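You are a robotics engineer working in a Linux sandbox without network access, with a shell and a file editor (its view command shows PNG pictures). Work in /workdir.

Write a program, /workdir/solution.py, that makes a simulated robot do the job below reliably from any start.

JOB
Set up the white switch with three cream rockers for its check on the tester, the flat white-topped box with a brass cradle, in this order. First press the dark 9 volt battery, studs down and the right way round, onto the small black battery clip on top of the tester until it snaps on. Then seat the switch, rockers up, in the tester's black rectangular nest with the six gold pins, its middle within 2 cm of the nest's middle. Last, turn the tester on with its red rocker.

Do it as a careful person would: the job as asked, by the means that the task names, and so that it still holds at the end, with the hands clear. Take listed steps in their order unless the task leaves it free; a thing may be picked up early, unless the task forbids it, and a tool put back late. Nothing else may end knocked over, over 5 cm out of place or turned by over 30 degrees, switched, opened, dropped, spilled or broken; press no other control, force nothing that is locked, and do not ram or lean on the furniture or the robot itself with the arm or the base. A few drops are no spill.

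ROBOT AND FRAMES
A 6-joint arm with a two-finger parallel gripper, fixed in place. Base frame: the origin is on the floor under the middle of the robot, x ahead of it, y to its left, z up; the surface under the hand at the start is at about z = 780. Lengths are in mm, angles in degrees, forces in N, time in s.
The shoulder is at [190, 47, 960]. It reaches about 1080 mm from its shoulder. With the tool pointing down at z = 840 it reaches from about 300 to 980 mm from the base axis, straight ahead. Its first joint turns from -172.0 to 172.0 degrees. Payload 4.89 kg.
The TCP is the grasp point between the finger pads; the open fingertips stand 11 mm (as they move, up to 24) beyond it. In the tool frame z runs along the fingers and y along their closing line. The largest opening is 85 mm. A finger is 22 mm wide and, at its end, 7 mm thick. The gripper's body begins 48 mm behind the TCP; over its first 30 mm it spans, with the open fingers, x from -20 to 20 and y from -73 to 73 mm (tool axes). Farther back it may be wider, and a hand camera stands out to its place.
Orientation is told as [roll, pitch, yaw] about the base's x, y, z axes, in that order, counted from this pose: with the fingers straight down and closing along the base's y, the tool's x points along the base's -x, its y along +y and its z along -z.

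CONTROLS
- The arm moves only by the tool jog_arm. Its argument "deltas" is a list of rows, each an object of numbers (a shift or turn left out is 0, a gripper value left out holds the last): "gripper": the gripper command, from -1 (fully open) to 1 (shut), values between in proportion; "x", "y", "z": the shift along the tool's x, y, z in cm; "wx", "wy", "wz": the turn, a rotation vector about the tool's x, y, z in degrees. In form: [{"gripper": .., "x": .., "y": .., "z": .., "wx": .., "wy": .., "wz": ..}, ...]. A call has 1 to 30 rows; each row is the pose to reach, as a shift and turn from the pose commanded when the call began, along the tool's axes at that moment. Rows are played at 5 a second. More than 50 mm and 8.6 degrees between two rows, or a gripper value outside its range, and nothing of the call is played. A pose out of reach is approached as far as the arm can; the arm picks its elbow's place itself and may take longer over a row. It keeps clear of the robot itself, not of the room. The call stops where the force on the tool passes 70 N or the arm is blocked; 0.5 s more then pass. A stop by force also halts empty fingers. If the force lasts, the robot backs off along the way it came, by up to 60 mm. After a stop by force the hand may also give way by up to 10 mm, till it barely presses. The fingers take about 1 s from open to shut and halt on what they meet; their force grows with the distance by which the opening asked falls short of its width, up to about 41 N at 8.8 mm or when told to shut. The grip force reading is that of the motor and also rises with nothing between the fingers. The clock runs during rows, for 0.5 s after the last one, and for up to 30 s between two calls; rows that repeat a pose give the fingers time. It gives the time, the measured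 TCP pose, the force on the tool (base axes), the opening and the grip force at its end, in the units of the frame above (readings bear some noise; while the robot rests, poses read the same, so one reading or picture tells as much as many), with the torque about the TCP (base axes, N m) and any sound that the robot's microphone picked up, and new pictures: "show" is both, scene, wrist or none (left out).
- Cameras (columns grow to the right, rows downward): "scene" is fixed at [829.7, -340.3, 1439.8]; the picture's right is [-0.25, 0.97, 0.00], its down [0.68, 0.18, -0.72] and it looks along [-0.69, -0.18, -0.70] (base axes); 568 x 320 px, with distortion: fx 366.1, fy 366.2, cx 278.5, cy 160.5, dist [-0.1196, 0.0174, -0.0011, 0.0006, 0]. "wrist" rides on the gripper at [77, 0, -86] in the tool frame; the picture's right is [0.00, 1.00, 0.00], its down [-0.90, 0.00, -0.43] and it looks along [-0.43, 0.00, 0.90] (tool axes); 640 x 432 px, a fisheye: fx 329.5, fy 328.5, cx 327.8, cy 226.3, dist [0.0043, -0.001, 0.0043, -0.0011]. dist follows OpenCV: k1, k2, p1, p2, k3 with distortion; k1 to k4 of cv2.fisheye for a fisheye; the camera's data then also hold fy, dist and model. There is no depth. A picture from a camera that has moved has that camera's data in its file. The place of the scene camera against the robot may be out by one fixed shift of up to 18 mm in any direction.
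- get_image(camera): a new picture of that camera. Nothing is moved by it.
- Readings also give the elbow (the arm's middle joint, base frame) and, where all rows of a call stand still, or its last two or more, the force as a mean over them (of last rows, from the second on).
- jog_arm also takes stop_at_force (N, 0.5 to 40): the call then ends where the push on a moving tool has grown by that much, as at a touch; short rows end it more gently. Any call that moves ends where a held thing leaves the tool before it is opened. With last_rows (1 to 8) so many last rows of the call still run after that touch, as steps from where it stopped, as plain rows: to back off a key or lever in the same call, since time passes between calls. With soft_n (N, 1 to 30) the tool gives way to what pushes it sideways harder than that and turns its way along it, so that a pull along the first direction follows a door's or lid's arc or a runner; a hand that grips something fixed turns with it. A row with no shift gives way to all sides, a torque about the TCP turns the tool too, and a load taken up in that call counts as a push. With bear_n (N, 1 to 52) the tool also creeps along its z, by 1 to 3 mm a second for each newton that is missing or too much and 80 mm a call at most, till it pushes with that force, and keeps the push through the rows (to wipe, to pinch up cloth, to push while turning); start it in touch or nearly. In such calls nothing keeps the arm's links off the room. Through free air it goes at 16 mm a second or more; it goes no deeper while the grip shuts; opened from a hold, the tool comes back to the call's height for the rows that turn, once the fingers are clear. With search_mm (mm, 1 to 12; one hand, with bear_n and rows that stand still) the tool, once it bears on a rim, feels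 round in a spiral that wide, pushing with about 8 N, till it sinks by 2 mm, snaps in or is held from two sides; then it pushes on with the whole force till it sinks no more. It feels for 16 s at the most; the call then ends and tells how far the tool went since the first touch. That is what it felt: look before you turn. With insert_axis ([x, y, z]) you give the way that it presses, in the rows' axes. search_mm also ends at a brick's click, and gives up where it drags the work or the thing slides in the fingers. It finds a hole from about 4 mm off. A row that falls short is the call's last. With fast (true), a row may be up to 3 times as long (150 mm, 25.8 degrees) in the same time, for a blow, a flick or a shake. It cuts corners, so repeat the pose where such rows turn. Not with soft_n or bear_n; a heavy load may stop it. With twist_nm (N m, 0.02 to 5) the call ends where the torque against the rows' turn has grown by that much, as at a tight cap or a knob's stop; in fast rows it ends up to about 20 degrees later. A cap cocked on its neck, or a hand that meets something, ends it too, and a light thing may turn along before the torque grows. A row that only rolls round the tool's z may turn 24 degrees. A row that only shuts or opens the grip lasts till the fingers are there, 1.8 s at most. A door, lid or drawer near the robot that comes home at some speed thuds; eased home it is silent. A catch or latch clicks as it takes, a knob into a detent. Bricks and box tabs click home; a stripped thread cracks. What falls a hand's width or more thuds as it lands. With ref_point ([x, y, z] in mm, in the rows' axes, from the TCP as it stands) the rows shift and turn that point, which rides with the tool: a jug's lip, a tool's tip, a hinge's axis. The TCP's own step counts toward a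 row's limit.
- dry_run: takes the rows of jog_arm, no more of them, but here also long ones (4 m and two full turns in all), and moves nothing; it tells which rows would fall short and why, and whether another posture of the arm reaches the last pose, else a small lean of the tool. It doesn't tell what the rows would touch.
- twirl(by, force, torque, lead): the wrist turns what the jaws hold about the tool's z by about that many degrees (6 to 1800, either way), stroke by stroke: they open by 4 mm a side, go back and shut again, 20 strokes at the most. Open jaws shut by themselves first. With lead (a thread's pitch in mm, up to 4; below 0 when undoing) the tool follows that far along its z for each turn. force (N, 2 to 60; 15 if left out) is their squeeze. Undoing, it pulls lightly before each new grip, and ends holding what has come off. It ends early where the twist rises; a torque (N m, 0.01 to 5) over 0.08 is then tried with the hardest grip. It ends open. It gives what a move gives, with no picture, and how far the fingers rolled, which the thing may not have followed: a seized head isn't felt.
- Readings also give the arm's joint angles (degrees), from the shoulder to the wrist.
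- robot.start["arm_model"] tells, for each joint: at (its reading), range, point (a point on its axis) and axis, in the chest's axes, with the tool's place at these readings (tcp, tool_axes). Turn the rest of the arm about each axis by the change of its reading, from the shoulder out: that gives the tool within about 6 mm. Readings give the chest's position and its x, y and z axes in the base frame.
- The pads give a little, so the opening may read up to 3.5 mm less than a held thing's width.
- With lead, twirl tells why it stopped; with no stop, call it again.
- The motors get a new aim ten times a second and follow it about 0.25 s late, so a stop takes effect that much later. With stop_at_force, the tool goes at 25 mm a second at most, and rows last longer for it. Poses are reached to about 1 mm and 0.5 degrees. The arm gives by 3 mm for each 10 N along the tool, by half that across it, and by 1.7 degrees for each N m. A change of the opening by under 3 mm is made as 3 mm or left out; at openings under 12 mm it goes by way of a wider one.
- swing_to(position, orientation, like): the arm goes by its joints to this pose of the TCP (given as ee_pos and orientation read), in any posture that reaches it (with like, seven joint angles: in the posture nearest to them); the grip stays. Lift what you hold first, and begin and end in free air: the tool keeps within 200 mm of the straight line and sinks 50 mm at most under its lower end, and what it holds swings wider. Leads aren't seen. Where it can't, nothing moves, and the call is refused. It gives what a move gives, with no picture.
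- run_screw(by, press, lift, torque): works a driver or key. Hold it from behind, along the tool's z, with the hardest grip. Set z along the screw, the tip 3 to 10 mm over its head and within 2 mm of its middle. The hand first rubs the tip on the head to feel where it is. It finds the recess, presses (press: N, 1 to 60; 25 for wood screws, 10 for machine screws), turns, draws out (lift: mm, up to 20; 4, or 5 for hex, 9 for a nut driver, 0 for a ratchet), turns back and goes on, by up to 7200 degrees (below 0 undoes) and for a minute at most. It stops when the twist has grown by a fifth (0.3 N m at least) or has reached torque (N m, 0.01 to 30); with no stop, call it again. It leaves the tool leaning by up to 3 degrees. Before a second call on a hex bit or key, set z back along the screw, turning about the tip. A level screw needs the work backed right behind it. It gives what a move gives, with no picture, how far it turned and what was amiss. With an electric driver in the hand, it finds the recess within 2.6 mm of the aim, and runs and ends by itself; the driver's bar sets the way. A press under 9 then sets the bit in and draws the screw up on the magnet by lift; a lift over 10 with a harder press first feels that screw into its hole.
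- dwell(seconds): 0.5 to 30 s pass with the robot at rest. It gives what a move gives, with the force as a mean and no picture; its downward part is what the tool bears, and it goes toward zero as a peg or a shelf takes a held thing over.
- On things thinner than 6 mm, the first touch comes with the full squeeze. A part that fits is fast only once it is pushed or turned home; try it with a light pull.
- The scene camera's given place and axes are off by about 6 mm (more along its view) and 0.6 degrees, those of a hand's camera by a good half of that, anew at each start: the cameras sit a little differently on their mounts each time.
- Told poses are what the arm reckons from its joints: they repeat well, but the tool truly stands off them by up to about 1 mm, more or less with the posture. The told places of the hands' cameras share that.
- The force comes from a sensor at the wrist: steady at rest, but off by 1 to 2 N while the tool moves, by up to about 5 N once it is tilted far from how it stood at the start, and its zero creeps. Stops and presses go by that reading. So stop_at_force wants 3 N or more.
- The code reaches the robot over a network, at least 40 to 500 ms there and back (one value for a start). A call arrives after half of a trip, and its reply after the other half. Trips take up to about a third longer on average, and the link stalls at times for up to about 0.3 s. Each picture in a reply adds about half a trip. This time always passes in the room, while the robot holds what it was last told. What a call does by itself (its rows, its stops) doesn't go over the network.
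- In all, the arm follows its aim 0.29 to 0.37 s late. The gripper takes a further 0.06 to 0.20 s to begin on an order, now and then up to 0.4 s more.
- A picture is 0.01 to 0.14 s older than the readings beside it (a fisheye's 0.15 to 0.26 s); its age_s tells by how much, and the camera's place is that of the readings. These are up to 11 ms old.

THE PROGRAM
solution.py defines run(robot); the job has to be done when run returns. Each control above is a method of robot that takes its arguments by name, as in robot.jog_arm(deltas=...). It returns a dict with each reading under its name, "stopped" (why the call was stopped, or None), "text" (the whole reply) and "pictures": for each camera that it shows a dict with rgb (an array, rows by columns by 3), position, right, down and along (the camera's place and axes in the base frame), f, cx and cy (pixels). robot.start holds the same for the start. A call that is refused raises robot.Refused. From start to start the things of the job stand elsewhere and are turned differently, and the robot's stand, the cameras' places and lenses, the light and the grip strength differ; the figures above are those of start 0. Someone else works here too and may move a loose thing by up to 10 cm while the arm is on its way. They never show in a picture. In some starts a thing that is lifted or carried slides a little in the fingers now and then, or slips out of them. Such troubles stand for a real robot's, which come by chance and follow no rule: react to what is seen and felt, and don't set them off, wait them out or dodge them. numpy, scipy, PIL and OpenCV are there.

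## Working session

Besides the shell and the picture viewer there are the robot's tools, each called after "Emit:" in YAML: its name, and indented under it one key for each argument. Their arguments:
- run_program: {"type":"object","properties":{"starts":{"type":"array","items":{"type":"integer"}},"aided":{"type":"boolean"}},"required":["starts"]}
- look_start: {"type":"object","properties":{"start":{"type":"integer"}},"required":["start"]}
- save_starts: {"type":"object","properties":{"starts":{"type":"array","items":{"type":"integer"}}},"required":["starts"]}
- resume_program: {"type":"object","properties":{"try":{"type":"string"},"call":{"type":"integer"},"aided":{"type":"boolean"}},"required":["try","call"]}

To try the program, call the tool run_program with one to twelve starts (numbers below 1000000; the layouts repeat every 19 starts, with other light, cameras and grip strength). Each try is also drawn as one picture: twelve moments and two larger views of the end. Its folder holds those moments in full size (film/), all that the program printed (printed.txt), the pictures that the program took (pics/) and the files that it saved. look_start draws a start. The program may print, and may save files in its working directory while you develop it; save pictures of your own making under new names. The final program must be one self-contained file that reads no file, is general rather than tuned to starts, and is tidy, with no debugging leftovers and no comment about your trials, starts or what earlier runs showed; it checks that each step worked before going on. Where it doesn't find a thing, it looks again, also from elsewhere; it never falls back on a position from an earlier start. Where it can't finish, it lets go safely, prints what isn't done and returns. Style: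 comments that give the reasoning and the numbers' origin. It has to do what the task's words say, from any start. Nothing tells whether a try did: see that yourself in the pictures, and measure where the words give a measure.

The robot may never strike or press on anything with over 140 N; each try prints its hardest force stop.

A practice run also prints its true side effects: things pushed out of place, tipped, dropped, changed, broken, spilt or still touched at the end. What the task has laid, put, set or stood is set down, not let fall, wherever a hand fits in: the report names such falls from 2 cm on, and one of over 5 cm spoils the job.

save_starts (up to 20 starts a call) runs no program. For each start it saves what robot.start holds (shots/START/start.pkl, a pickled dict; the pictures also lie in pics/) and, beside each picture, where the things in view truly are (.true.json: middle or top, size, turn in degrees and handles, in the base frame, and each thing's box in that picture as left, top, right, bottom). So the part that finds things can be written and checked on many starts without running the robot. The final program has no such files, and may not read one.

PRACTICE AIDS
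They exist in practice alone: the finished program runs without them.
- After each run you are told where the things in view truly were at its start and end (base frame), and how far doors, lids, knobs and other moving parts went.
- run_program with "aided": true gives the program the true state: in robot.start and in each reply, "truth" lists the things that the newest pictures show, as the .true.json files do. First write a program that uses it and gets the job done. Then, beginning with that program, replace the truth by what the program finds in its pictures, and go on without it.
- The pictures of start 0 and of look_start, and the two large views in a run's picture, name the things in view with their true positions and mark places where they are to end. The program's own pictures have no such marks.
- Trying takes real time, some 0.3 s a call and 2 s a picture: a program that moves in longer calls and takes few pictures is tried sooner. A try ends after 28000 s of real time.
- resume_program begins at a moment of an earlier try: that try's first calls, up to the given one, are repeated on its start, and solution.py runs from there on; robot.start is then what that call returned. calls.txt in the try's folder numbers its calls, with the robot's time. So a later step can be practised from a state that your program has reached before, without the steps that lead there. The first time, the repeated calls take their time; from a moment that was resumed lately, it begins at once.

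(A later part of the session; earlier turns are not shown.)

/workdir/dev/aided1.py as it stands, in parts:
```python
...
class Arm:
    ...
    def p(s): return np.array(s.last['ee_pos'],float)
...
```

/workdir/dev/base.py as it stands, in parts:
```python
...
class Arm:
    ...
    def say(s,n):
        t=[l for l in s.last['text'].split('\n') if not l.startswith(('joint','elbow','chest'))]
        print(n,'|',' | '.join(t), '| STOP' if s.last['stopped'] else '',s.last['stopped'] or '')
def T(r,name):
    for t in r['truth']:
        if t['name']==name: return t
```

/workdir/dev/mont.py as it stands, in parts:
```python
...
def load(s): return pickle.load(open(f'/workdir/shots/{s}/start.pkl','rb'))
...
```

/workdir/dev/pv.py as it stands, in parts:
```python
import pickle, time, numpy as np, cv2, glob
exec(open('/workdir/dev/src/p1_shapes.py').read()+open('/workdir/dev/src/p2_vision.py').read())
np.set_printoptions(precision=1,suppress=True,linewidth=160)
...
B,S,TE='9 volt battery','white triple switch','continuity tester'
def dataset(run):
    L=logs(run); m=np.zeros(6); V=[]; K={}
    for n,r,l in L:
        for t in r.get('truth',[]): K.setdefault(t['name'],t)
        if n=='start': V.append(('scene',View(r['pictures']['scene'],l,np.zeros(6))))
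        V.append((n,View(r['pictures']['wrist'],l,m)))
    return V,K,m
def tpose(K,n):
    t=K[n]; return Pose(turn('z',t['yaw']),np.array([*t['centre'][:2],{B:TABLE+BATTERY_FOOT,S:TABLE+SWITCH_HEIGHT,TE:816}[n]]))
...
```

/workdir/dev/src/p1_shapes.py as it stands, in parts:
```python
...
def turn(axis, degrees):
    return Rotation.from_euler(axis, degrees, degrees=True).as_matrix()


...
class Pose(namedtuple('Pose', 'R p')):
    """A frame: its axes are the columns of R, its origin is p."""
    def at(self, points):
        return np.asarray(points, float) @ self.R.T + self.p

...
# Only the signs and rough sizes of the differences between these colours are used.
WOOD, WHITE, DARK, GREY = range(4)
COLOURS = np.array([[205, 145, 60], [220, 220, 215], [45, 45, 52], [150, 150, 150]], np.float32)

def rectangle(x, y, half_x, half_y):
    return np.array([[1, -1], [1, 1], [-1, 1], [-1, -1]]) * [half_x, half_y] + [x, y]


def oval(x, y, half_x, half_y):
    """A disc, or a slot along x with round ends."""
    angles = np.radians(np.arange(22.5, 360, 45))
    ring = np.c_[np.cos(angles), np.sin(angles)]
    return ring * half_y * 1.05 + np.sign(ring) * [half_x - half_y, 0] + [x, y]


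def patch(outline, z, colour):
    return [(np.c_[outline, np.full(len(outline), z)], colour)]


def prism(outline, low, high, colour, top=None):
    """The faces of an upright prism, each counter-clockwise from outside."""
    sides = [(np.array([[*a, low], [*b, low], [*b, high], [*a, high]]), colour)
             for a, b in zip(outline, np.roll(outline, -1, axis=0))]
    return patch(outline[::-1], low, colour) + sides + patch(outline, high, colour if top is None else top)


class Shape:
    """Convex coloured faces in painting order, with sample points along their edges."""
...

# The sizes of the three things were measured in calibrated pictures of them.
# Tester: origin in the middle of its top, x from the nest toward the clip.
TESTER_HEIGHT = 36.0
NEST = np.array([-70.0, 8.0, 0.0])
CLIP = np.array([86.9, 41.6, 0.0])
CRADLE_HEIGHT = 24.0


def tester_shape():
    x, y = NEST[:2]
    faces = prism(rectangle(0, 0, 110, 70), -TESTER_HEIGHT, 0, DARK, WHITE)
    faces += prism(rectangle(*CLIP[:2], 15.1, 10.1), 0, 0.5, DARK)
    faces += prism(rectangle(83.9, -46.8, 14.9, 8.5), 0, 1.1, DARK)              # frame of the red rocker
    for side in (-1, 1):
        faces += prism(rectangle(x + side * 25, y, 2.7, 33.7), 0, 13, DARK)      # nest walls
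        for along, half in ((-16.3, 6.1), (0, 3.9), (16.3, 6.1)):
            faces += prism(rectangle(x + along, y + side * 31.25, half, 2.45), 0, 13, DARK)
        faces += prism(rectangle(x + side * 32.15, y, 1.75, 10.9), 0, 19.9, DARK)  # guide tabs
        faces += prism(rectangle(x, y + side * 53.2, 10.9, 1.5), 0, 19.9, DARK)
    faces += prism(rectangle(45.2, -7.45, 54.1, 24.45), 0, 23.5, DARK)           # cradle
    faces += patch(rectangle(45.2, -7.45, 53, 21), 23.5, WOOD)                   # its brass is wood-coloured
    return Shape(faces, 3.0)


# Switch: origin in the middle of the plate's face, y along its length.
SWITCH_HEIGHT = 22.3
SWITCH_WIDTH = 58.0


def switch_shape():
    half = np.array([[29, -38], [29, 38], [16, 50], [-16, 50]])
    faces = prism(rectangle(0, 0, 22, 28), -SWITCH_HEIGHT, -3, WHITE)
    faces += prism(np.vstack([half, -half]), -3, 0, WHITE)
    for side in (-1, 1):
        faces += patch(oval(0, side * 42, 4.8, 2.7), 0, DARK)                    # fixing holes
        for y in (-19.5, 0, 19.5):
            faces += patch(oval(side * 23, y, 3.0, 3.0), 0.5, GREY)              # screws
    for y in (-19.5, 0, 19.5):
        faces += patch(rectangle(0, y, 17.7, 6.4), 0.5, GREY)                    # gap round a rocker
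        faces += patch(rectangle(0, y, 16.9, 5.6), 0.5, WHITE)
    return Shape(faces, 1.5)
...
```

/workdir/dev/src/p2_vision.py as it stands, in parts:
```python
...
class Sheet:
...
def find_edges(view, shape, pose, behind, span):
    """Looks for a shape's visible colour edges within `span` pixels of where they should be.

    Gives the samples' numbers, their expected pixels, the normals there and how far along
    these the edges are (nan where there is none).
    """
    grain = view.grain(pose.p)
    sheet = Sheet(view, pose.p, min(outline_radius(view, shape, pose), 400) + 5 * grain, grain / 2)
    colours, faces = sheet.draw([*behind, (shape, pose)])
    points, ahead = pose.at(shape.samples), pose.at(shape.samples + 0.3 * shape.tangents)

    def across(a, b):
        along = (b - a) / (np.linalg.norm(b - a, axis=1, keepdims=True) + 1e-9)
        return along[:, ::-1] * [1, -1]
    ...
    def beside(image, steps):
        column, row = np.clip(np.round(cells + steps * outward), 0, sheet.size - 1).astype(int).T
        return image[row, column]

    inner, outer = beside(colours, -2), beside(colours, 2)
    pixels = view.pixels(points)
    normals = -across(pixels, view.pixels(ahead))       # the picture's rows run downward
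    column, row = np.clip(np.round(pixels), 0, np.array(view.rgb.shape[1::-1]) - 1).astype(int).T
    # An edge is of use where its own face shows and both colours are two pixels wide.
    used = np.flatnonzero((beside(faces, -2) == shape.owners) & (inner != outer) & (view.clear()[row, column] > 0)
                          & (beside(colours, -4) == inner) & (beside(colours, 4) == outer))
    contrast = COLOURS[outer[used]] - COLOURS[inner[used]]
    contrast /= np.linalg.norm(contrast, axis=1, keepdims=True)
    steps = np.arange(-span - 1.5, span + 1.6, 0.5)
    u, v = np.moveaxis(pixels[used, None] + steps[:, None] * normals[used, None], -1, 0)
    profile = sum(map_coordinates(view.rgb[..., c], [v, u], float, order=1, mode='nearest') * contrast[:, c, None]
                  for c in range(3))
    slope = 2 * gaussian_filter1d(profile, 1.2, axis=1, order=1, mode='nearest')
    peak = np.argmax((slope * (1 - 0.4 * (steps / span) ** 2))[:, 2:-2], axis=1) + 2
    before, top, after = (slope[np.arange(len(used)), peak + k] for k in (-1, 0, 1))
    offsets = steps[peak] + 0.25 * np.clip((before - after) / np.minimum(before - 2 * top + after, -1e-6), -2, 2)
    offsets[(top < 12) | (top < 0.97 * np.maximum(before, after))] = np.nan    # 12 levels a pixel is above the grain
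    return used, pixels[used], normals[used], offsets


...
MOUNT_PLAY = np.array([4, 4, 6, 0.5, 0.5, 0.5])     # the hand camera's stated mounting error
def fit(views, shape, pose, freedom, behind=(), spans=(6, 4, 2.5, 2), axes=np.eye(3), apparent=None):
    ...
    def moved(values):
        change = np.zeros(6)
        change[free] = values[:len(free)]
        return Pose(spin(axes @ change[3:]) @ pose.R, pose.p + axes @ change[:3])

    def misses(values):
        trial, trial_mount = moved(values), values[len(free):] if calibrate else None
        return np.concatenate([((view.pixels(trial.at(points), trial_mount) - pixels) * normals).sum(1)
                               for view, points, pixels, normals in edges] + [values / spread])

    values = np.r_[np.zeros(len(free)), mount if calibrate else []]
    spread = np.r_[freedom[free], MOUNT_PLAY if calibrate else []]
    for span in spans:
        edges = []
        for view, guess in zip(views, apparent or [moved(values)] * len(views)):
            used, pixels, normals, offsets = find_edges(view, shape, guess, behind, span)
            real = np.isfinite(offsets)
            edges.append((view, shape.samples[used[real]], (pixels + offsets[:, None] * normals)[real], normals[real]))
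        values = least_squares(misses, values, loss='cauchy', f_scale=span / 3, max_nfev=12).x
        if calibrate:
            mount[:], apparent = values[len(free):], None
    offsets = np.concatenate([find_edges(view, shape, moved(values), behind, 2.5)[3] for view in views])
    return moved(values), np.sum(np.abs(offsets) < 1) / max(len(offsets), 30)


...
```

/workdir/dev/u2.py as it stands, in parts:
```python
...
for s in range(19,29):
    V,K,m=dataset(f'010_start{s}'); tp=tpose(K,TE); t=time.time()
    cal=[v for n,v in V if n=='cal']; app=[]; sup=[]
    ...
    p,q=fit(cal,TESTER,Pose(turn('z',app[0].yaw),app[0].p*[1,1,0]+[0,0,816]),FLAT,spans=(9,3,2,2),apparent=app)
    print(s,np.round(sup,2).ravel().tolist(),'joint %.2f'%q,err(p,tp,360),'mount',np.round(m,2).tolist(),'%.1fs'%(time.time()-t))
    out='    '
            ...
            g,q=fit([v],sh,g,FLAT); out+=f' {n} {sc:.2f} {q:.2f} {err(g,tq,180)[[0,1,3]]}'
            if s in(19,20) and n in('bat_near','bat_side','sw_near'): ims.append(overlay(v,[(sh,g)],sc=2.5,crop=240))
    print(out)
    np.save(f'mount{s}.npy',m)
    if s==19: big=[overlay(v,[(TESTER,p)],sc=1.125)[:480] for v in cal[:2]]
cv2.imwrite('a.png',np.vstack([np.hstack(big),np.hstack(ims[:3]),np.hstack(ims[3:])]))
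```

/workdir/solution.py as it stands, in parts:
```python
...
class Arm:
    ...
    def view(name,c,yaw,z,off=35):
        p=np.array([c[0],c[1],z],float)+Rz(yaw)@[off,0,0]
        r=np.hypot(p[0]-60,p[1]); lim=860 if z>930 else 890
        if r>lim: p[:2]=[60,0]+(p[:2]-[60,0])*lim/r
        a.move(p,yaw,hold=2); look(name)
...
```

View /workdir/dev/a.png

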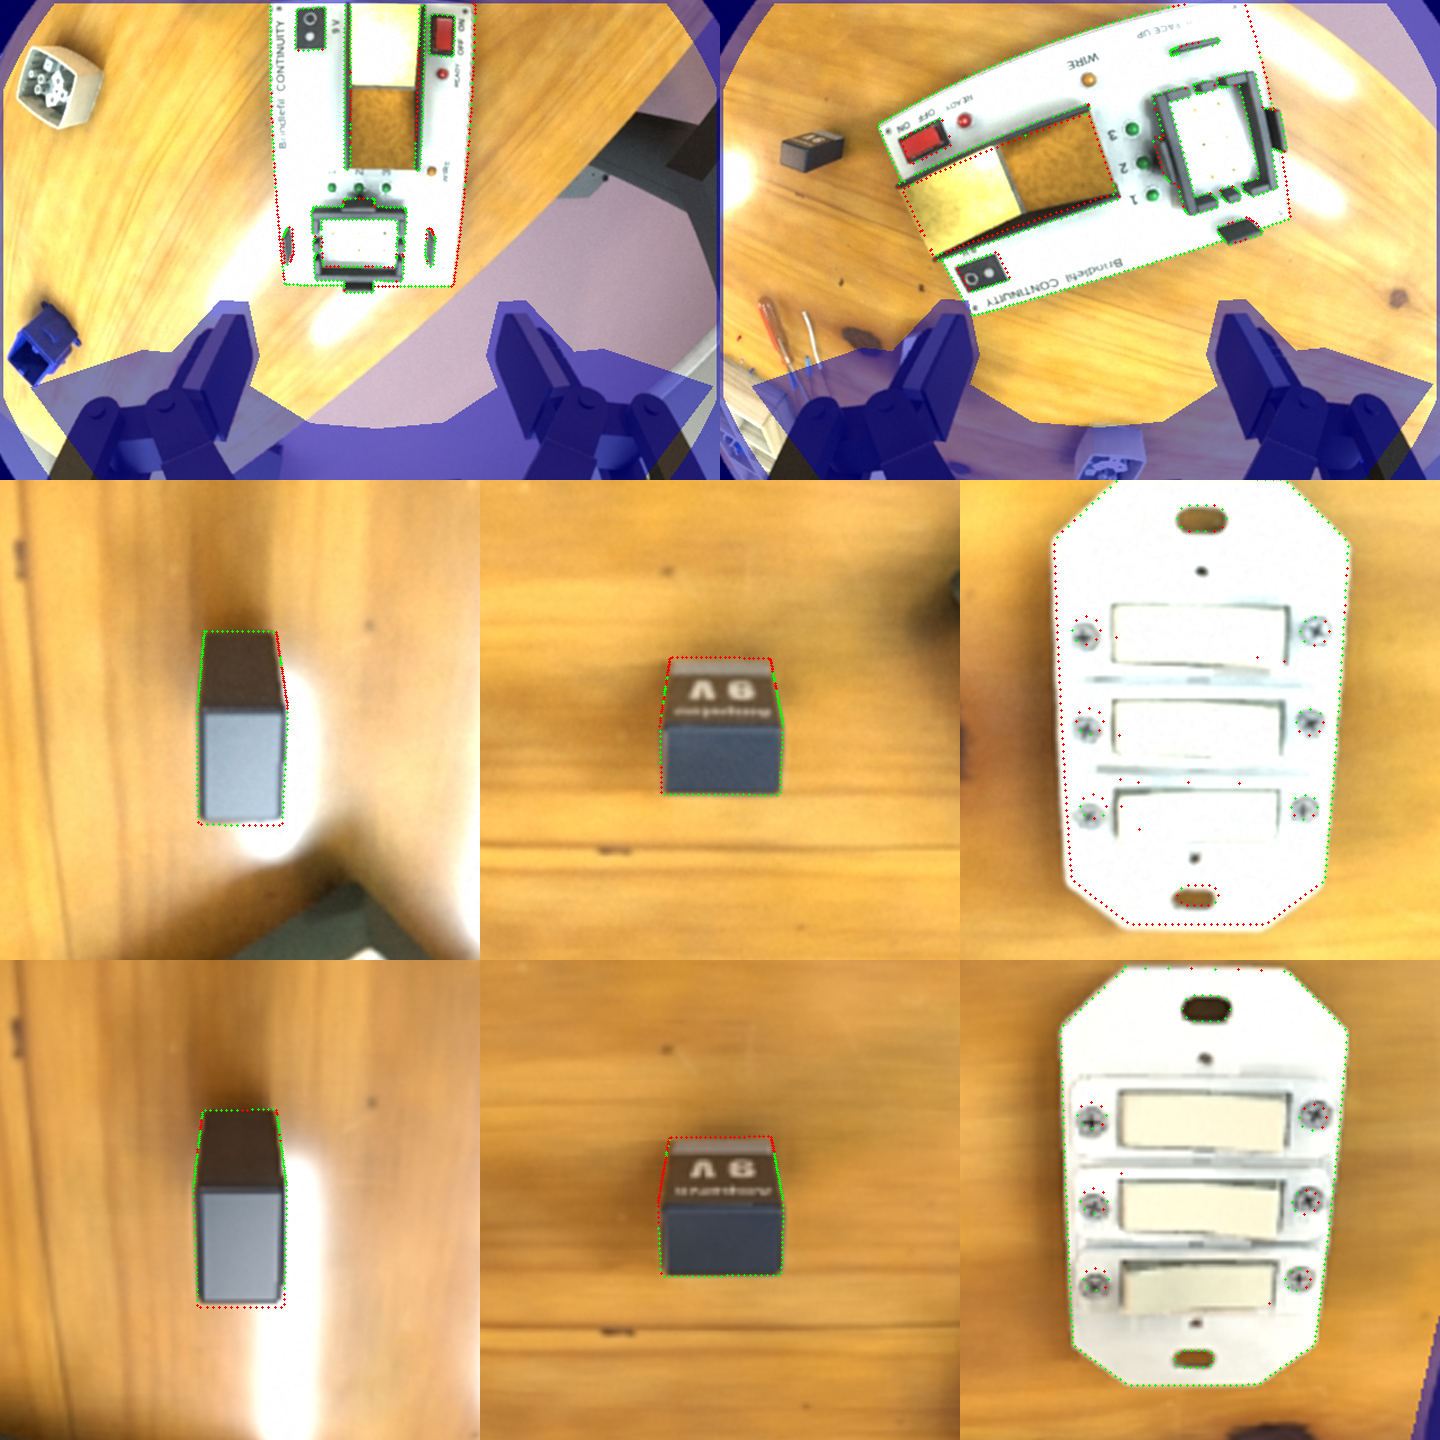

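```bash
cd /workdir/dev; python - <<'EOF'
s=open('src/p2_vision.py').read()
s=s.replace('''    Gives the samples' numbers, their expected pixels, the normals there and how far along
    these the edges are (nan where there is none).
''','''    Gives the samples' numbers, their expected pixels, the normals there (from dark to bright)
    and how far along these the edges are (nan where there is none).
''')
s=s.replace('''    contrast = COLOURS[outer[used]] - COLOURS[inner[used]]
    contrast /= np.linalg.norm(contrast, axis=1, keepdims=True)
''','''    contrast = COLOURS[outer[used]] - COLOURS[inner[used]]
    brighter = np.sign(contrast[:, :2].sum(1, keepdims=True))
    contrast *= brighter / np.linalg.norm(contrast, axis=1, keepdims=True)
    pixels, normals = pixels[used], normals[used] * brighter
''')
s=s.replace("pixels[used, None] + steps[:, None] * normals[used, None]","pixels[:, None] + steps[:, None] * normals[:, None]")
s=s.replace("return used, pixels[used], normals[used], offsets","return used, pixels, normals, offsets")
# bleed
s=s.replace('''        trial, trial_mount = moved(values), values[len(free):] if calibrate else None
        return np.concatenate([((view.pixels(trial.at(points), trial_mount) - pixels) * normals).sum(1)
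''','''        trial, trial_mount = moved(values), values[len(free):-1] if calibrate else None
        return np.concatenate([((view.pixels(trial.at(points), trial_mount) - pixels) * normals).sum(1) + values[-1]
''')
s=s.replace('''    values = np.r_[np.zeros(len(free)), mount if calibrate else []]
    spread = np.r_[freedom[free], MOUNT_PLAY if calibrate else []]
''','''    # The last unknown is how far bright areas bleed into dark ones, in pixels.
    values = np.r_[np.zeros(len(free)), mount if calibrate else [], 0]
    spread = np.r_[freedom[free], MOUNT_PLAY if calibrate else [], 0.2]
''')
s=s.replace("mount[:], apparent = values[len(free):], None","mount[:], apparent = values[len(free):-1], None")
s=s.replace("np.sum(np.abs(offsets) < 1) /","np.sum(np.abs(offsets - values[-1]) < 1) /")
open('src/p2_vision.py','w').write(s)
EOF
cat > u3.py <<'EOF'
# offline bundle adjustment of the models' dimensions
from pv import *
import scipy.sparse as sp
def tester(p):
    x,y=p['nx'],p['ny']
    f=prism(rectangle(0,0,p['bx'],p['by']),-36,0,DARK,WHITE)
    f+=prism(rectangle(p['cx'],p['cy'],p['ca'],p['cb']),0,p['ch'],DARK)
    f+=prism(rectangle(p['rx'],p['ry'],p['ra'],p['rb']),0,p['rh'],DARK)
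    for s in (-1,1):
        f+=prism(rectangle(x+s*p['wx'],y,p['wt'],p['wy']+p['wt']),0,p['wh'],DARK)
        for a,h in((-16.3,6.1),(0,3.9),(16.3,6.1)): f+=prism(rectangle(x+a,y+s*p['wy'],h,p['wt']),0,p['wh'],DARK)
        f+=prism(rectangle(x+s*p['tx'],y,p['tt'],p['tl']),0,p['th'],DARK)
        f+=prism(rectangle(x,y+s*p['ty'],p['tl'],p['tt']),0,p['th'],DARK)
    f+=prism(rectangle(p['kx'],p['ky'],p['ka'],p['kb']),0,p['kh'],DARK)
    return f
def switch(p):
    half=np.array([[p['w'],-p['a']],[p['w'],p['a']],[p['b'],p['l']],[-p['b'],p['l']]]); o=[p['ox'],p['oy']]; z=p['z']
    f=prism(rectangle(0,0,22,28),-22.3,-3,WHITE)+prism(np.vstack([half,-half]),z-p['t'],z,WHITE)
    for s in(-1,1):
        f+=patch(oval(p['hx'],s*p['hy'],p['ha'],p['hb']),z,DARK)
        for k in(-1,0,1): f+=patch(oval(s*p['sx']+p['ox'],k*p['sy']+s*p['sk']+p['oy'],p['sr'],p['sr']),p['sz'],GREY)
    return f
def battery(p):
    f=prism(rectangle(0,0,p['x'],p['y']),p['lo'],p['hi'],DARK)
    for s in(-1,1): f+=[(np.array([[s*p['x']*a,s*p['y'],z] for a,z in((1,p['lo']),(-1,p['lo']),(-1,p['band']),(1,p['band']))]),GREY)]
    return f
M={TE:(tester,dict(nx=-70,ny=8,bx=110,by=70,cx=86.9,cy=41.6,ca=15.1,cb=10.1,ch=.5,rx=83.9,ry=-46.8,ra=14.9,rb=8.5,rh=1.1,wx=25,wy=31.25,wt=2.6,wh=13,tx=32.15,ty=53.2,tt=1.6,tl=10.9,th=19.9,kx=45.2,ky=-7.45,ka=54.1,kb=24.45,kh=23.5),3,('nx','ny')),
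   S:(switch,dict(w=29,a=38,b=16,l=50,z=0,t=2,hx=0,hy=42,ha=4.8,hb=2.7,sx=23,sy=19.5,sk=0,ox=0,oy=0,sr=3,sz=.5),1.5,()),
   B:(battery,dict(x=13,y=8.5,lo=-21.8,hi=21.8,band=-12),1.2,())}
def W(faces,spacing):
    rows=[];k=0;n=sum(len(c) for c,_ in faces)
    for c,_ in faces:
        for i in range(len(c)):
            j=(i+1)%len(c); cnt=max(1,int(np.linalg.norm(c[j]-c[i])/spacing))
            for q in range(cnt): r=np.zeros(n); r[k+i]=1-(q+.5)/cnt; r[k+j]=(q+.5)/cnt; rows.append(r)
        k+=len(c)
    return np.array(rows)
D=[dataset(f'010_start{s}') for s in range(19,29)]; POS=[]
for s,(V,K,m) in zip(range(19,29),D):
    m[:]=np.load(f'mount{s}.npy'); POS.append({n:tpose(K,n) for n in M})
sel={TE:('cal','over'),S:('sw_far','sw_near'),B:('bat_near','bat_side','bat_far')}
bias=np.zeros(len(D))
for it in range(4):
    sh={n:Shape(M[n][0](M[n][1]),M[n][2]) for n in M}; Wm={n:W(M[n][0](M[n][1]),M[n][2]) for n in M}
    keys=[(n,k) for n in M for k in M[n][1] if k not in M[n][3]]; obs=[]
    for r,(V,K,m) in enumerate(D):
        for n in M:
            for name,v in V:
                if name in sel[n]:
                    u,px,nn,o=find_edges(v,sh[n],POS[r][n],(),4 if it==0 else 2.5); ok=np.isfinite(o); ok&=(np.arange(len(o))%(3 if n==TE else 1)==0)
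                    obs.append((r,n,v,u[ok],(px+o[:,None]*nn)[ok],nn[ok]))
    nk=len(keys); x0=np.r_[[M[n][1][k] for n,k in keys],np.concatenate([np.r_[D[r][2],np.zeros(9),bias[r]] for r in range(len(D))])]
    def un(x):
        P={n:dict(M[n][1]) for n in M}
        for (n,k),val in zip(keys,x): P[n][k]=val
        y=x[nk:].reshape(-1,16)
        return P,y,[{n:Pose(turn('z',y[r,8+3*i])@POS[r][n].R,POS[r][n].p+[*y[r,6+3*i:8+3*i],0]) for i,n in enumerate(M)} for r in range(len(D))]
    def res(x):
        P,y,Q=un(x); pts={n:Wm[n]@np.vstack([c for c,_ in M[n][0](P[n])]) for n in M}
        return np.concatenate([((v.pixels(Q[r][n].at(pts[n][u]),y[r,:6])-px)*nn).sum(1)+y[r,15] for r,n,v,u,px,nn in obs]+[(x[:nk]-x0[:nk])*.3,y[:,15]*8])
    N=len(res(x0)); J=sp.lil_matrix((N,len(x0)),dtype=int); k=0
    for r,n,v,u,_,_ in obs:
        J[k:k+len(u),[i for i,(a,_) in enumerate(keys) if a==n]]=1; J[k:k+len(u),nk+16*r:nk+16*r+16]=1; k+=len(u)
    for i in range(nk): J[k+i,i]=1
    for r in range(len(D)): J[k+nk+r,nk+16*r+15]=1
    R=least_squares(res,x0,jac_sparsity=J,loss='cauchy',f_scale=.7,max_nfev=10,x_scale='jac')
    P,y,POS=un(R.x); bias=y[:,15]
    for n in M: M[n][1].update(P[n])
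    for r in range(len(D)): D[r][2][:]=y[r,:6]
    print(it,N,np.median(abs(R.fun)),flush=True)
for n in M: print({k:round(float(v),1) for k,v in M[n][1].items()})
for r,(V,K,m) in enumerate(D):
    print(19+r,np.round(m,2),'bias %.2f'%bias[r],*[(POS[r][n].p-tpose(K,n).p)[:2] for n in M]); np.save(f'mountb{19+r}.npy',m)
EOF
time python u3.py
```

```text
0 15514 0.27904272911524436
1 15491 0.2411697111826524
2 15598 0.2403099339064475
3 15550 0.23621297481404646
{'nx': -70.0, 'ny': 8.0, 'bx': 108.6, 'by': 69.4, 'cx': 87.2, 'cy': 41.0, 'ca': 15.0, 'cb': 9.9, 'ch': 1.5, 'rx': 83.9, 'ry': -47.3, 'ra': 14.9, 'rb': 8.4, 'rh': 2.0, 'wx': 25.0, 'wy': 31.4, 'wt': 2.5, 'wh': 13.9, 'tx': 32.3, 'ty': 53.4, 'tt': 1.4, 'tl': 11.2, 'th': 20.6, 'kx': 44.9, 'ky': -7.8, 'ka': 53.9, 'kb': 24.4, 'kh': 24.0}
{'w': 29.0, 'a': 37.9, 'b': 15.9, 'l': 50.0, 'z': 1.4, 't': 2.0, 'hx': -0.0, 'hy': 41.7, 'ha': 5.0, 'hb': 2.7, 'sx': 22.1, 'sy': 19.6, 'sk': 0.4, 'ox': 0.1, 'oy': 0.2, 'sr': 2.3, 'sz': 1.7}
{'x': 12.6, 'y': 8.2, 'lo': -21.8, 'hi': 21.8, 'band': -10.6}
19 [-1.9 -0.4  1.3 -0.2  0.1  0.2] bias -0.23 [ 0.3 -0. ] [ 0.6 -0.2] [ 0.3 -0.3]
20 [-0.5  0.1  3.6  0.5 -0.1  0.2] bias 0.03 [ 0.1 -0.5] [-0.  -0.2] [-0.1 -0.4]
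21 [ 0.7  1.9 -1.4 -0.   0.1  0. ] bias -0.09 [-0.  -0.7] [ 0.  -0.5] [ 0.  -0.3]
22 [ 1.4 -1.6 -2.9 -0.   0.  -0. ] bias -0.00 [0.2 0.4] [-0.3  0.3] [0.3 0.7]
23 [ 2.6  2.2 -4.2 -0.4  0.4  0.1] bias 0.00 [-1.   0.3] [-0.8  0.8] [-0.6  0.8]
24 [ 0.1 -5.2  4.5 -0.1  0.1  0.1] bias -0.03 [0.4 0.1] [-0.   0.3] [0.2 0.1]
25 [-5.   1.4  2.8 -0.1  0.7 -0.1] bias 0.04 [ 0.5 -0.7] [-0.  -0.7] [ 0.  -0.7]
26 [ 2.  -3.7 -3.9 -0.1  0.7  0. ] bias 0.03 [ 0.3 -0.7] [ 0.1 -0.3] [ 0.  -0.5]
27 [ 3.2 -2.  -3.   0.5  0.4 -0.1] bias -0.01 [-0.   0.5] [0.2 0.2] [0.2 0.2]
28 [ 5.8  1.4  5.  -0.1  0.1  0.1] bias -0.04 [-1.5 -0.6] [-1.7  0.1] [-1.5 -0.1]
real	0m11.993s
user	0m22.603s
sys	0m0.180s
```

```bash
cd /workdir/dev; python - <<'EOF'
s=open('src/p1_shapes.py').read()
i=s.index("# The sizes of the three things")
s=s[:i]+'''# The sizes of the three things were measured in calibrated pictures of them.
# Tester: origin in the middle of its top, x from the nest toward the clip.
TESTER_HEIGHT = 36.0
NEST = np.array([-70.0, 8.0, 0.0])
CLIP = np.array([87.1, 41.2, 0.0])
CRADLE_HEIGHT = 24.0


def tester_shape():
    x, y = NEST[:2]
    faces = prism(rectangle(0, 0, 108.6, 69.4), -TESTER_HEIGHT, 0, DARK, WHITE)
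    faces += prism(rectangle(*CLIP[:2], 15.0, 9.9), 0, 1.5, DARK)
    faces += prism(rectangle(83.9, -47.3, 14.9, 8.4), 0, 2.0, DARK)              # frame of the red rocker
    for side in (-1, 1):
        faces += prism(rectangle(x + side * 25, y, 2.5, 33.9), 0, 13.9, DARK)    # nest walls
        for along, half in ((-16.3, 6.1), (0, 3.9), (16.3, 6.1)):
            faces += prism(rectangle(x + along, y + side * 31.4, half, 2.5), 0, 13.9, DARK)
        faces += prism(rectangle(x + side * 32.3, y, 1.4, 11.2), 0, 20.6, DARK)  # guide tabs
        faces += prism(rectangle(x, y + side * 53.4, 11.2, 1.4), 0, 20.6, DARK)
    faces += prism(rectangle(44.9, -7.8, 53.9, 24.4), 0, CRADLE_HEIGHT, DARK)
    faces += patch(rectangle(44.9, -7.8, 53.5, 21), CRADLE_HEIGHT, BRASS)
    return Shape(faces, 3.0)


# Switch: origin in the middle of the plate's face, y along its length.
SWITCH_HEIGHT = 23.5
SWITCH_WIDTH = 58.0


def switch_shape():
    half = np.array([[29, -38], [29, 38], [16, 50], [-16, 50]])
    faces = prism(rectangle(0, 0, 22, 28), -SWITCH_HEIGHT, -2, WHITE)
    faces += prism(np.vstack([half, -half]), -2, 0, WHITE)
    for side in (-1, 1):
        faces += patch(oval(0, side * 41.7, 5.0, 2.7), 0, DARK)                  # fixing holes
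        for y in (-19.6, 0, 19.6):
            faces += patch(oval(side * 22.4, y + side * 0.5, 2.6, 2.6), 0.3, GREY)   # screws
    for y in (-19.6, 0, 19.6):
        faces += patch(rectangle(0, y, 17.7, 6.4), 0.3, GREY)                    # gap round a rocker
        faces += patch(rectangle(0, y, 16.9, 5.6), 0.3, WHITE)
    return Shape(faces, 1.5)


# Battery: origin in the middle of its case, studs toward -z, x along the wide faces.
BATTERY_HALF = np.array([12.6, 8.2, 21.8])
BATTERY_FOOT = 24.7                 # from the origin to the ends of the studs


def battery_shape():
    x, y, z = BATTERY_HALF
    faces = prism(rectangle(0, 0, x, y), -z, z, DARK)
    for side in (-1, 1):            # the labels have a grey band at the studs' end
        faces.append((np.array([[x, y, -z], [-x, y, -z], [-x, y, -10.6], [x, y, -10.6]]) * [side, side, 1], GREY))
    return Shape(faces, 1.2)


TESTER, SWITCH, BATTERY = tester_shape(), switch_shape(), battery_shape()
'''
s=s.replace("WOOD, WHITE, DARK, GREY = range(4)","WOOD, WHITE, DARK, GREY, BRASS = range(5)")
s=s.replace("[150, 150, 150]], np.float32)","[125, 125, 125], [190, 150, 60]], np.float32)")
open('src/p1_shapes.py','w').write(s)
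s=open('src/p2_vision.py').read()
s=s.replace("    # An edge is of use where its own face shows and both colours are two pixels wide.\n","    # An edge is of use where its own face shows and both colours are two pixels wide. Brass mirrors the lamps.\n")
s=s.replace("& (beside(colours, -4) == inner) & (beside(colours, 4) == outer))","& (beside(colours, -4) == inner) & (beside(colours, 4) == outer)\n                          & (inner != BRASS) & (outer != BRASS))")
open('src/p2_vision.py','w').write(s)
s=open('u2.py').read()
s=s.replace("np.round(m,2).tolist()","np.round(m-np.load(f'mountb{s}.npy'),2).tolist()").replace("if s in(19,20)","if 0 and s in(19,20)").replace("cv2.imwrite","0 and cv2.imwrite")
open('u2.py','w').write(s)
EOF
python u2.py; sed -n 1,12p ../runs/009_start8/calls.txt | cut -c1-250; sed -n 30,45p ../runs/009_start8/calls.txt | cut -c1-250; cat ../runs/009_start8/printed.txt | cut -c1-250
```

```text
19 [0.63, 0.87, 0.73, 0.89, 0.65, 0.78] joint 0.82 [ 0.4 -0.   0.   0.3] mount [-0.17, 0.7, -0.05, 0.15, 0.07, -0.14] 0.3s
     bat_far 0.86 0.51 [ 0.2 -0.9  0.1] bat_near 0.54 0.98 [ 0.6 -0.3  0. ] bat_side 0.78 0.86 [ 0.3 -0.3  0.4] sw_far 0.74 0.86 [ 0.6 -0.1 -0.5] sw_near 0.79 0.86 [ 0.6 -0.5 -0.4]
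20 [0.69, 0.85, 0.62, 0.82, 0.78, 0.92] joint 0.82 [ 0.2 -0.4  0.   0.2] mount [0.02, -0.94, -0.14, -0.24, 0.02, -0.19] 0.3s
     bat_far 0.85 0.50 [-0.3 -0.4  0.1] bat_near 0.55 0.96 [-0.2 -0.2  0.1] bat_side 0.77 0.80 [ 0.  -0.4  0.1] sw_far 0.87 0.89 [ 0.2 -0.  -0.3] sw_near 0.87 0.92 [ 0.  -0.  -0.2]
21 [0.7, 0.87, 0.61, 0.75, 0.69, 0.79] joint 0.78 [ 0.  -0.6  0.   0. ] mount [0.41, -0.96, 0.08, -0.22, -0.1, 0.03] 0.3s
     bat_far 0.86 0.49 [-0.2 -0.5  1. ] bat_near 0.58 0.97 [-0.4 -0.2  0.5] bat_side 0.78 0.73 [ 0.3 -0.1  0.8] sw_far 0.89 0.91 [ 0.  -0.3 -0. ] sw_near 0.87 0.90 [ 0.2 -0.5 -0. ]
22 [0.7, 0.8, 0.62, 0.92, 0.8, 0.9] joint 0.86 [ 0.3  0.4  0.  -0.2] mount [0.93, -2.08, -0.16, -0.51, -0.24, 0.01] 0.3s
     bat_far 0.83 0.50 [ 0.   0.6 -0.1] bat_near 0.57 0.94 [-0.1  0.8 -0.2] bat_side 0.78 0.82 [0.5 1.2 0.2] sw_far 0.89 0.91 [-0.2  0.8 -0.4] sw_near 0.88 0.90 [-0.1  0.5 -0.4]
23 [0.6, 0.84, 0.54, 0.86, 0.68, 0.92] joint 0.85 [-0.8  0.4  0.   0.4] mount [-0.08, -0.68, -0.27, -0.15, 0.05, -0.16] 0.3s
     bat_far 0.86 0.49 [-0.9  0.8  0.3] bat_near 0.58 0.96 [-0.7  0.8 -0.2] bat_side 0.76 0.76 [-0.4  1.   0.2] sw_far 0.89 0.88 [-0.8  0.9 -0.3] sw_near 0.87 0.89 [-0.8  0.9 -0.3]
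24 [0.77, 0.84, 0.7, 0.93, 0.8, 0.92] joint 0.88 [0.4 0.2 0.  0. ] mount [0.01, -0.35, -0.01, -0.06, 0.01, -0.11] 0.3s
     bat_far 0.82 0.42 [-0.2  0.1  0.4] bat_near 0.52 0.94 [-0.2  0.1  0.2] bat_side 0.78 0.76 [0.3 0.5 0.6] sw_far 0.86 0.89 [ 0.   0.2 -0.2] sw_near 0.88 0.85 [-0.1  0.4 -0.2]
25 [0.68, 0.79, 0.64, 0.88, 0.81, 0.92] joint 0.86 [ 0.4 -0.7  0.   0.3] mount [0.81, -1.08, -0.15, -0.26, -0.25, 0.12] 0.3s
     bat_far 0.86 0.51 [-0.1 -0.9  0.2] bat_near 0.54 0.95 [-0.3 -0.7  0.1] bat_side 0.76 0.76 [ 0.1 -0.4  0.1] sw_far 0.88 0.90 [ 0.1 -0.6 -0.3] sw_near 0.86 0.84 [ 0.  -0.6 -0.2]
26 [0.68, 0.79, 0.72, 0.84, 0.66, 0.87] joint 0.79 [ 0.2 -0.7  0.   0.1] mount [-0.53, -0.85, 0.11, -0.21, 0.1, 0.09] 0.3s
     bat_far 0.81 0.56 [-0.1 -0.7  0.1] bat_near 0.57 0.99 [ 0.2 -0.7 -0.1] bat_side 0.78 0.78 [-0.1 -0.4  0.7] sw_far 0.86 0.87 [ 0.2 -0.1 -0.1] sw_near 0.87 0.89 [-0.1 -0.3 -0.1]
27 [0.63, 0.82, 0.73, 0.89, 0.74, 0.9] joint 0.86 [ 0.1  0.6  0.  -0.5] mount [0.01, -1.14, -0.21, -0.25, -0.07, 0.23] 0.3s
     bat_far 0.82 0.45 [ 0.2  0.6 -0.3] bat_near 0.58 0.95 [ 0.1 -0.1 -0.4] bat_side 0.77 0.68 [-0.1  0.4 -0.5] sw_far 0.88 0.90 [ 0.1  0.2 -0.8] sw_near 0.87 0.89 [ 0.1  0.5 -0.7]
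28 [0.68, 0.82, 0.62, 0.81, 0.78, 0.9] joint 0.86 [-1.5 -0.4  0.   0.5] mount [0.89, -1.28, -0.16, -0.29, -0.22, -0.1] 0.3s
     bat_far 0.81 0.44 [-1.4 -5.2 -5.7] bat_near 0.55 0.92 [-1.9  0.2 -0.1] bat_side 0.69 0.62 [-1.3  0.3  0.2] sw_far 0.89 0.93 [-1.5 -0.  -0.6] sw_near 0.88 0.87 [-1.5  0.4 -0.5]
1 0.2 s dry_run
2 0.4 s dry_run
3 0.7 s dry_run
4 3.1 s jog_arm
5 3.4 s get_image
6 6.2 s jog_arm
7 8.3 s jog_arm
8 10.6 s jog_arm
9 10.9 s get_image
10 12.7 s jog_arm
11 15.0 s jog_arm
12 17.3 s jog_arm
30 43.6 s jog_arm
31 43.9 s get_image
32 45.1 s jog_arm
33 47.2 s jog_arm
34 49.6 s jog_arm
35 49.9 s get_image
36 51.7 s jog_arm
37 52.6 s jog_arm
38 54.4 s dwell
39 56.1 s jog_arm
40 56.4 s get_image
41 61.2 s jog_arm
```

```bash
cd /workdir; sed -n '/^def run/,$p' runs/009_start8/solution.py | tail -32; ls runs/009_start8; cat dev/base.py > solution.py; cat >> solution.py <<'EOF'
def run(robot):
    a=Arm(robot); S='white triple switch'
    a.say('start')
    for i in range(2):
        r=robot.get_image(camera='wrist'); print(T(r,S))
        a.last=robot.dwell(seconds=0.5); print(a.last['gripper_width'],a.last['finger_force'],a.last.get('heard'))
    robot.get_image(camera='scene')
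EOF
```

```text
def run(robot):
    a=Arm(robot); S='white triple switch'
    out=open('out.txt','w')
    def P(*x): print('t%.0f'%a.last['clock'],*x,file=out,flush=True)
    def see(): return T(robot.get_image(camera='wrist'),S)
    P(robot.dry_run(deltas=[{'z':5},{'z':5,'x':-150}])); P(robot.dry_run(deltas=[{'z':5}])); P(robot.dry_run(deltas=[{'wz':-170}]))
    home=np.array([200,-680.,0])
    a.move([330,-560,1080],-45,hold=2); t=see(); home=np.array(t['centre']); home[1]=max(home[1],-740)
    for rep in range(24):
        off=(0,25)[rep%2]
        b=np.array(t['centre']); gy=t['yaw']+90; gy=gy if abs(a.unwrap(gy,b)-a.j1(b))<=90 else gy+180
        if t['tilt']>10: P('tilted',t); break
        p=b+Rz(gy)@[-off,0,0]; h=home+Rz(-93)@[-off,0,0]
        a.move([p[0],p[1],870],gy,w=80); a.move([p[0],p[1],807],gy,step=15,hold=1); a.grip(0)
        def rel(t): return np.r_[a.R.T@(t['centre']-a.p),(t['yaw']-a.last['orientation'][2])%180,t['tilt']]
        d0=rel(see())
        for q,y in (([p[0],p[1],890],gy),([h[0],h[1],890],-40),([h[0],h[1],890],-93)):
            a.move(q,y,step=25)
            if a.last['stopped']: break
        if a.last['gripper_width']<50 or a.last['stopped']:
            robot.dwell(seconds=1); a.move(a.p*[1,1,0]+[0,0,900],w=80); t=see(); P('off',off,'LOST',t and (rel(t)-d0)[[0,1,3,4]].round(0)); 
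            if t is None: break
            continue
        d=rel(see())-d0
        if abs(d).max()>1.9: P('off',off,'slid',d.round(0))
        a.move(a.p*[1,1,0]+[0,0,835]); a.move(a.p*[1,1,0]+[0,0,800],step=4,stop_at_force=4); a.grip(80); a.move(a.p*[1,1,0]+[0,0,870]); t=see()
    a.move([600,-250,1100],-30)
calls.txt
film
film.png
out.txt
pics
printed.txt
solution.py
```

Emit:
resume_program:
  try: "009_start8"
  call: 37
  aided: true

```text
start 8: the program ran to its end; ended at 56 s after 5 calls; force stops 0; side effects: triple switch tipped; triple switch was dropped, not set down; white triple switch was let fall 7 cm into its place; picture: runs/011_start8/film.png
truly, at the start (base frame, mm): continuity tester middle [436.0, -534.0, 810.0], turned 172.0 degrees; white triple switch middle [45.0, -740.0, 792.0], turned 177.0 degrees; tester nest top [504.0, -551.0, 816.0], turned 172.0 degrees; tester power switch middle [360.0, -475.0, 819.0], turned to -7.0 degrees (shut -7.0, open 7.0); 9 volt battery middle [200.0, -580.0, 803.0], turned 180.0 degrees; white switch third rocker middle [46.0, -721.0, 804.0], turned to 7.0 degrees (shut -7.0, open 7.0); white switch second rocker middle [45.0, -740.0, 804.0], turned to 7.0 degrees (shut -7.0, open 7.0); white switch first rocker middle [44.0, -759.0, 804.0], turned to -7.0 degrees (shut -7.0, open 7.0); clear-handled screwdriver middle [145.0, -834.0, 788.0], turned -73.0 degrees; single-stripped white lead middle [187.0, -815.0, 782.0], turned 102.0 degrees; short red wire middle [-66.0, -695.0, 782.0], turned 154.0 degrees
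truly, at the end (base frame, mm): continuity tester middle [436.0, -534.0, 810.0], turned 172.0 degrees; white triple switch middle [-10.0, -720.0, 798.0], turned -3.0 degrees; tester nest top [504.0, -551.0, 816.0], turned 172.0 degrees; tester power switch middle [360.0, -475.0, 819.0], turned to -7.0 degrees (shut -7.0, open 7.0); white switch third return screw middle [-2.0, -701.0, 806.0], turned to 0.0 degrees (shut 0.0, open 540.0); white switch third live screw middle [-16.0, -700.0, 806.0], turned to 0.0 degrees (shut 0.0, open 540.0); blue insulation offcut middle [2.0, -801.0, 782.0], turned 46.0 degrees; copper snippet middle [2.0, -808.0, 781.0], turned -146.0 degrees; clear-handled screwdriver middle [145.0, -834.0, 788.0], turned -73.0 degrees; short red wire middle [-66.0, -695.0, 782.0], turned 154.0 degrees; red insulation offcut middle [-3.0, -855.0, 782.0], turned 46.0 degrees; orange combination pliers middle [-95.0, -763.0, 789.0], turned -69.0 degrees; short red wire middle [-54.0, -850.0, 782.0], turned 63.0 degrees; single-stripped white lead middle [187.0, -815.0, 782.0], turned 102.0 degrees; single-stripped blue lead middle [170.0, -862.0, 782.0], turned 89.0 degrees; pliers handle middle [-125.0, -753.0, 789.0], turned to 0.0 degrees (shut 0.0, open 30.0)
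truly, parts that move: tester power switch turns from -7 (shut) to 7 (open) degrees: -7 at the start, -7 to -7 on the way, -7 at the end; white switch third rocker turns from -7 (shut) to 7 (open) degrees: 7 at the start, 6.9 to 7 on the way, 6.9 at the end; white switch second rocker turns from -7 (shut) to 7 (open) degrees: 7 at the start, 7 to 7 on the way, 7 at the end; white switch first rocker turns from -7 (shut) to 7 (open) degrees: -7 at the start, -7 to -6.9 on the way, -6.9 at the end; white switch third return screw turns from 0 (shut) to 540 (open) degrees: 0 at the start, 0 to 0 on the way, 0 at the end; white switch third live screw turns from 0 (shut) to 540 (open) degrees: 0 at the start, 0 to 0 on the way, 0 at the end; pliers handle turns from 0 (shut) to 30 (open) degrees: 0 at the start, 0 to 0 on the way, 0 at the end
start | clock: 52.6 | ee_pos: [44.8, -739.9, 890.1] | orientation: [0.0, 0.2, -91.4] | wrist_force: [0.4, 0.1, 0.1] | torque: [-0.01, 0.07, -0.02] | gripper_width: 11.6 | finger_force: 1.4 | heard: click | stopped in row 1: the held thing left the tool; the commanded pose is now the measured one | STOP stopped in row 1: the held thing left the tool; the commanded pose is now the measured one
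{'name': 'white triple switch', 'centre': [-10.0, -720.0, 798.0], 'size': [58.0, 100.0, 25.0], 'yaw': -3.0, 'tilt': 180, 'foot_top_z': [785.0, 810.0]}
0.0 13.0 None
{'name': 'white triple switch', 'centre': [-10.0, -720.0, 798.0], 'size': [58.0, 100.0, 25.0], 'yaw': -3.0, 'tilt': 180, 'foot_top_z': [785.0, 810.0]}
0.0 13.7 None
```

```bash
cd /workdir; cat runs/009_start8/out.txt runs/009_start10/out.txt runs/009_start0/out.txt| cut -c1-200 | grep -v dry | grep -v "{'" ; sed -n '/^def run/,$p' runs/008_start8/solution.py | tail -28 | cut -c1-220; cat dev/base.py > solution.py; cat >> solution.py <<'EOF'
def run(robot):
    a=Arm(robot); S='white triple switch'
    a.say('start')
    for i in range(4):
        r=robot.get_image(camera='wrist'); t=T(r,S); print(t and (t['centre'],t['yaw'],t['tilt'],t['foot_top_z']))
        a.last=robot.dwell(seconds=0.5); print(a.last['gripper_width'],a.last['finger_force'],a.last.get('heard'))
EOF
```

```text
t37 off 25 slid [ 1.  0.  2. -0.  4.]
t56 off 0 LOST [ 18. -54.  -1. 180.]
t37 off 25 slid [ 0. -0.  2. -0.  4.]
t116 off 25 LOST [8. 1. 0. 0.]
t129 off 0 slid [-0.  1.  7.  0.  0.]
t148 off 25 LOST [-2. -0.  0.  0.]
t160 off 0 LOST [-23.   5. -18.   0.]
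t195 off 0 LOST [ 48. -46.  68.   0.]
t209 off 25 LOST [ 73.   7. -10.   0.]
t284 off 25 LOST [22. 15.  6.  0.]
t315 off 25 LOST [-4. -0.  0.  0.]
t349 off 25 LOST [15.  8.  8.  0.]
t361 off 0 LOST [ -7. -84.   4. 179.]
t15 off 0 slid [0. 1. 4. 0. 1.]
t32 off 25 slid [-0. -0.  2. -0.  4.]
t66 off 25 LOST [26. -4. 73.  0.]
t183 off 0 slid [-0.  1. 11. -0.  2.]
t218 off 0 slid [ 0. -0.  9. -0.  1.]
t268 off 25 LOST [ 26. -12.   0.  49.]
            t=K[held[0]]; d=np.r_[a.R.T@(t['centre']-a.p),(t['yaw']-a.last['orientation'][2])%180,t['tilt']]
            if held[1] is not None and np.abs((d-held[1]+90)%180-90).max()>1.9: P(n,'SLID',held[0],(d-held[1]).round(1)); held[1]=d
            if held[1] is None: held[1]=d
    def carry(name,pts):
        for n,p,y in pts:
            a.move(p,y,step=25,hold=1)
            if a.last['gripper_width']<8 or a.last['stopped']:
                P(n,'LOST',name,a.last['ee_pos'],a.last['stopped'] and a.last['stopped'][:45],a.last.get('heard')); held[0]=None; robot.dwell(seconds=1); a.move(a.p*[1,1,0]+[0,0,960]); look('after'); a.snap('lost'); retu
            look(n)
        return True
    for t in robot.start['truth']: K[t['name']]=t
    a.move([330,-560,1080],-45,hold=2); look('over')
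    for name in (B,S):
      for rep in range(3):
        if K[name]['tilt']>10: break
        for z in (930,870):
            b=np.array(K[name]['centre']); gy=K[name]['yaw']+(0 if name==B else 90); gy=gy if abs(a.unwrap(gy,b)-a.j1(b))<=90 else gy+180
            if z>900: a.move([b[0],b[1]+(0 if name==B else 40),900],gy,w=85,hold=1)
            else: a.move([b[0],b[1],z],gy,hold=1)
            look('approach')
        b=np.array(K[name]['centre']); p=b if name==B else b+Rz(gy)@[-25,0,0]; z=827 if name==B else 812
        a.move([p[0],p[1],z],gy,step=15,hold=1); look('down'); a.grip(0); held[:]=[name,None]; look('grip')
        if rep==0: P('grip',name,a.last['finger_force'])
        c=np.array(K[TE]['centre'])
        ok=carry(name,[('lift1',[p[0],p[1],z+25],gy),('lift2',[p[0],p[1],z+50],gy),('lift3',[p[0],p[1],900],gy),('mid',[(p[0]+c[0])/2,(p[1]+c[1])/2,900],gy),('there',[c[0],c[1],900],gy),('turn',[c[0],c[1],900],-80),('bac
        if ok:
            a.move([p[0],p[1],z-15],gy,step=3,stop_at_force=3); a.grip(80); a.move([p[0],p[1],900],gy); look('put'); held[0]=None
    a.move([600,-250,1100],-30)
```

Emit:
resume_program:
  try: "009_start8"
  call: 36
  aided: true

```text
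start 8: the program ran to its end; ended at 58 s after 8 calls; force stops 0; side effects: triple switch tipped; triple switch was dropped, not set down; white triple switch was let fall 7 cm into its place; picture: runs/012_start8/film.png
truly, at the start (base frame, mm): continuity tester middle [436.0, -534.0, 810.0], turned 172.0 degrees; white triple switch middle [45.0, -740.0, 792.0], turned 177.0 degrees; tester nest top [504.0, -551.0, 816.0], turned 172.0 degrees; tester power switch middle [360.0, -475.0, 819.0], turned to -7.0 degrees (shut -7.0, open 7.0); 9 volt battery middle [200.0, -580.0, 803.0], turned 180.0 degrees; white switch third rocker middle [46.0, -721.0, 804.0], turned to 7.0 degrees (shut -7.0, open 7.0); white switch second rocker middle [45.0, -740.0, 804.0], turned to 7.0 degrees (shut -7.0, open 7.0); white switch first rocker middle [44.0, -759.0, 804.0], turned to -7.0 degrees (shut -7.0, open 7.0); clear-handled screwdriver middle [145.0, -834.0, 788.0], turned -73.0 degrees; single-stripped white lead middle [187.0, -815.0, 782.0], turned 102.0 degrees; short red wire middle [-66.0, -695.0, 782.0], turned 154.0 degrees
truly, at the end (base frame, mm): continuity tester middle [436.0, -534.0, 810.0], turned 172.0 degrees; white triple switch middle [-10.0, -720.0, 798.0], turned -3.0 degrees; tester nest top [504.0, -551.0, 816.0], turned 172.0 degrees; tester power switch middle [360.0, -475.0, 819.0], turned to -7.0 degrees (shut -7.0, open 7.0); white switch second return screw middle [-3.0, -720.0, 806.0], turned to 0.0 degrees (shut 0.0, open 540.0); white switch third return screw middle [-2.0, -701.0, 806.0], turned to 0.0 degrees (shut 0.0, open 540.0); white switch second live screw middle [-17.0, -719.0, 806.0],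 turned to 0.0 degrees (shut 0.0, open 540.0); white switch third live screw middle [-16.0, -700.0, 806.0], turned to 0.0 degrees (shut 0.0, open 540.0); blue insulation offcut middle [2.0, -801.0, 782.0], turned 46.0 degrees; copper snippet middle [2.0, -808.0, 781.0], turned -146.0 degrees; clear-handled screwdriver middle [145.0, -834.0, 788.0], turned -73.0 degrees; short red wire middle [-66.0, -695.0, 782.0], turned 154.0 degrees; red insulation offcut middle [-3.0, -855.0, 782.0], turned 46.0 degrees; orange combination pliers middle [-95.0, -763.0, 789.0], turned -69.0 degrees; short red wire middle [-54.0, -850.0, 782.0], turned 63.0 degrees; single-stripped white lead middle [187.0, -815.0, 782.0], turned 102.0 degrees
truly, parts that move: tester power switch turns from -7 (shut) to 7 (open) degrees: -7 at the start, -7 to -7 on the way, -7 at the end; white switch third rocker turns from -7 (shut) to 7 (open) degrees: 7 at the start, 6.9 to 7 on the way, 6.9 at the end; white switch second rocker turns from -7 (shut) to 7 (open) degrees: 7 at the start, 7 to 7 on the way, 7 at the end; white switch first rocker turns from -7 (shut) to 7 (open) degrees: -7 at the start, -7 to -6.9 on the way, -6.9 at the end; pliers handle turns from 0 (shut) to 30 (open) degrees: 0 at the start, 0 to 0 on the way, 0 at the end; white switch second return screw turns from 0 (shut) to 540 (open) degrees: 0 at the start, 0 to 0 on the way, 0 at the end; white switch third return screw turns from 0 (shut) to 540 (open) degrees: 0 at the start, 0 to 0 on the way, 0 at the end; white switch third live screw turns from 0 (shut) to 540 (open) degrees: 0 at the start, 0 to 0 on the way, 0 at the end
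start | clock: 51.7 | ee_pos: [44.9, -739.8, 889.9] | orientation: [0.0, 0.4, -93.3] | wrist_force: [0.4, -0.6, -0.9] | torque: [0.07, 0.05, 0.0] | gripper_width: 57.5 | finger_force: 0.6  
([29.0, -728.0, 817.0], -117.0, 85, [780.0, 854.0])
0.0 13.0 click
([-10.0, -720.0, 798.0], -3.0, 180, [785.0, 810.0])
0.0 13.1 None
([-10.0, -720.0, 798.0], -3.0, 180, [785.0, 810.0])
0.0 13.0 None
([-10.0, -720.0, 798.0], -3.0, 180, [785.0, 810.0])
0.0 13.2 None
```

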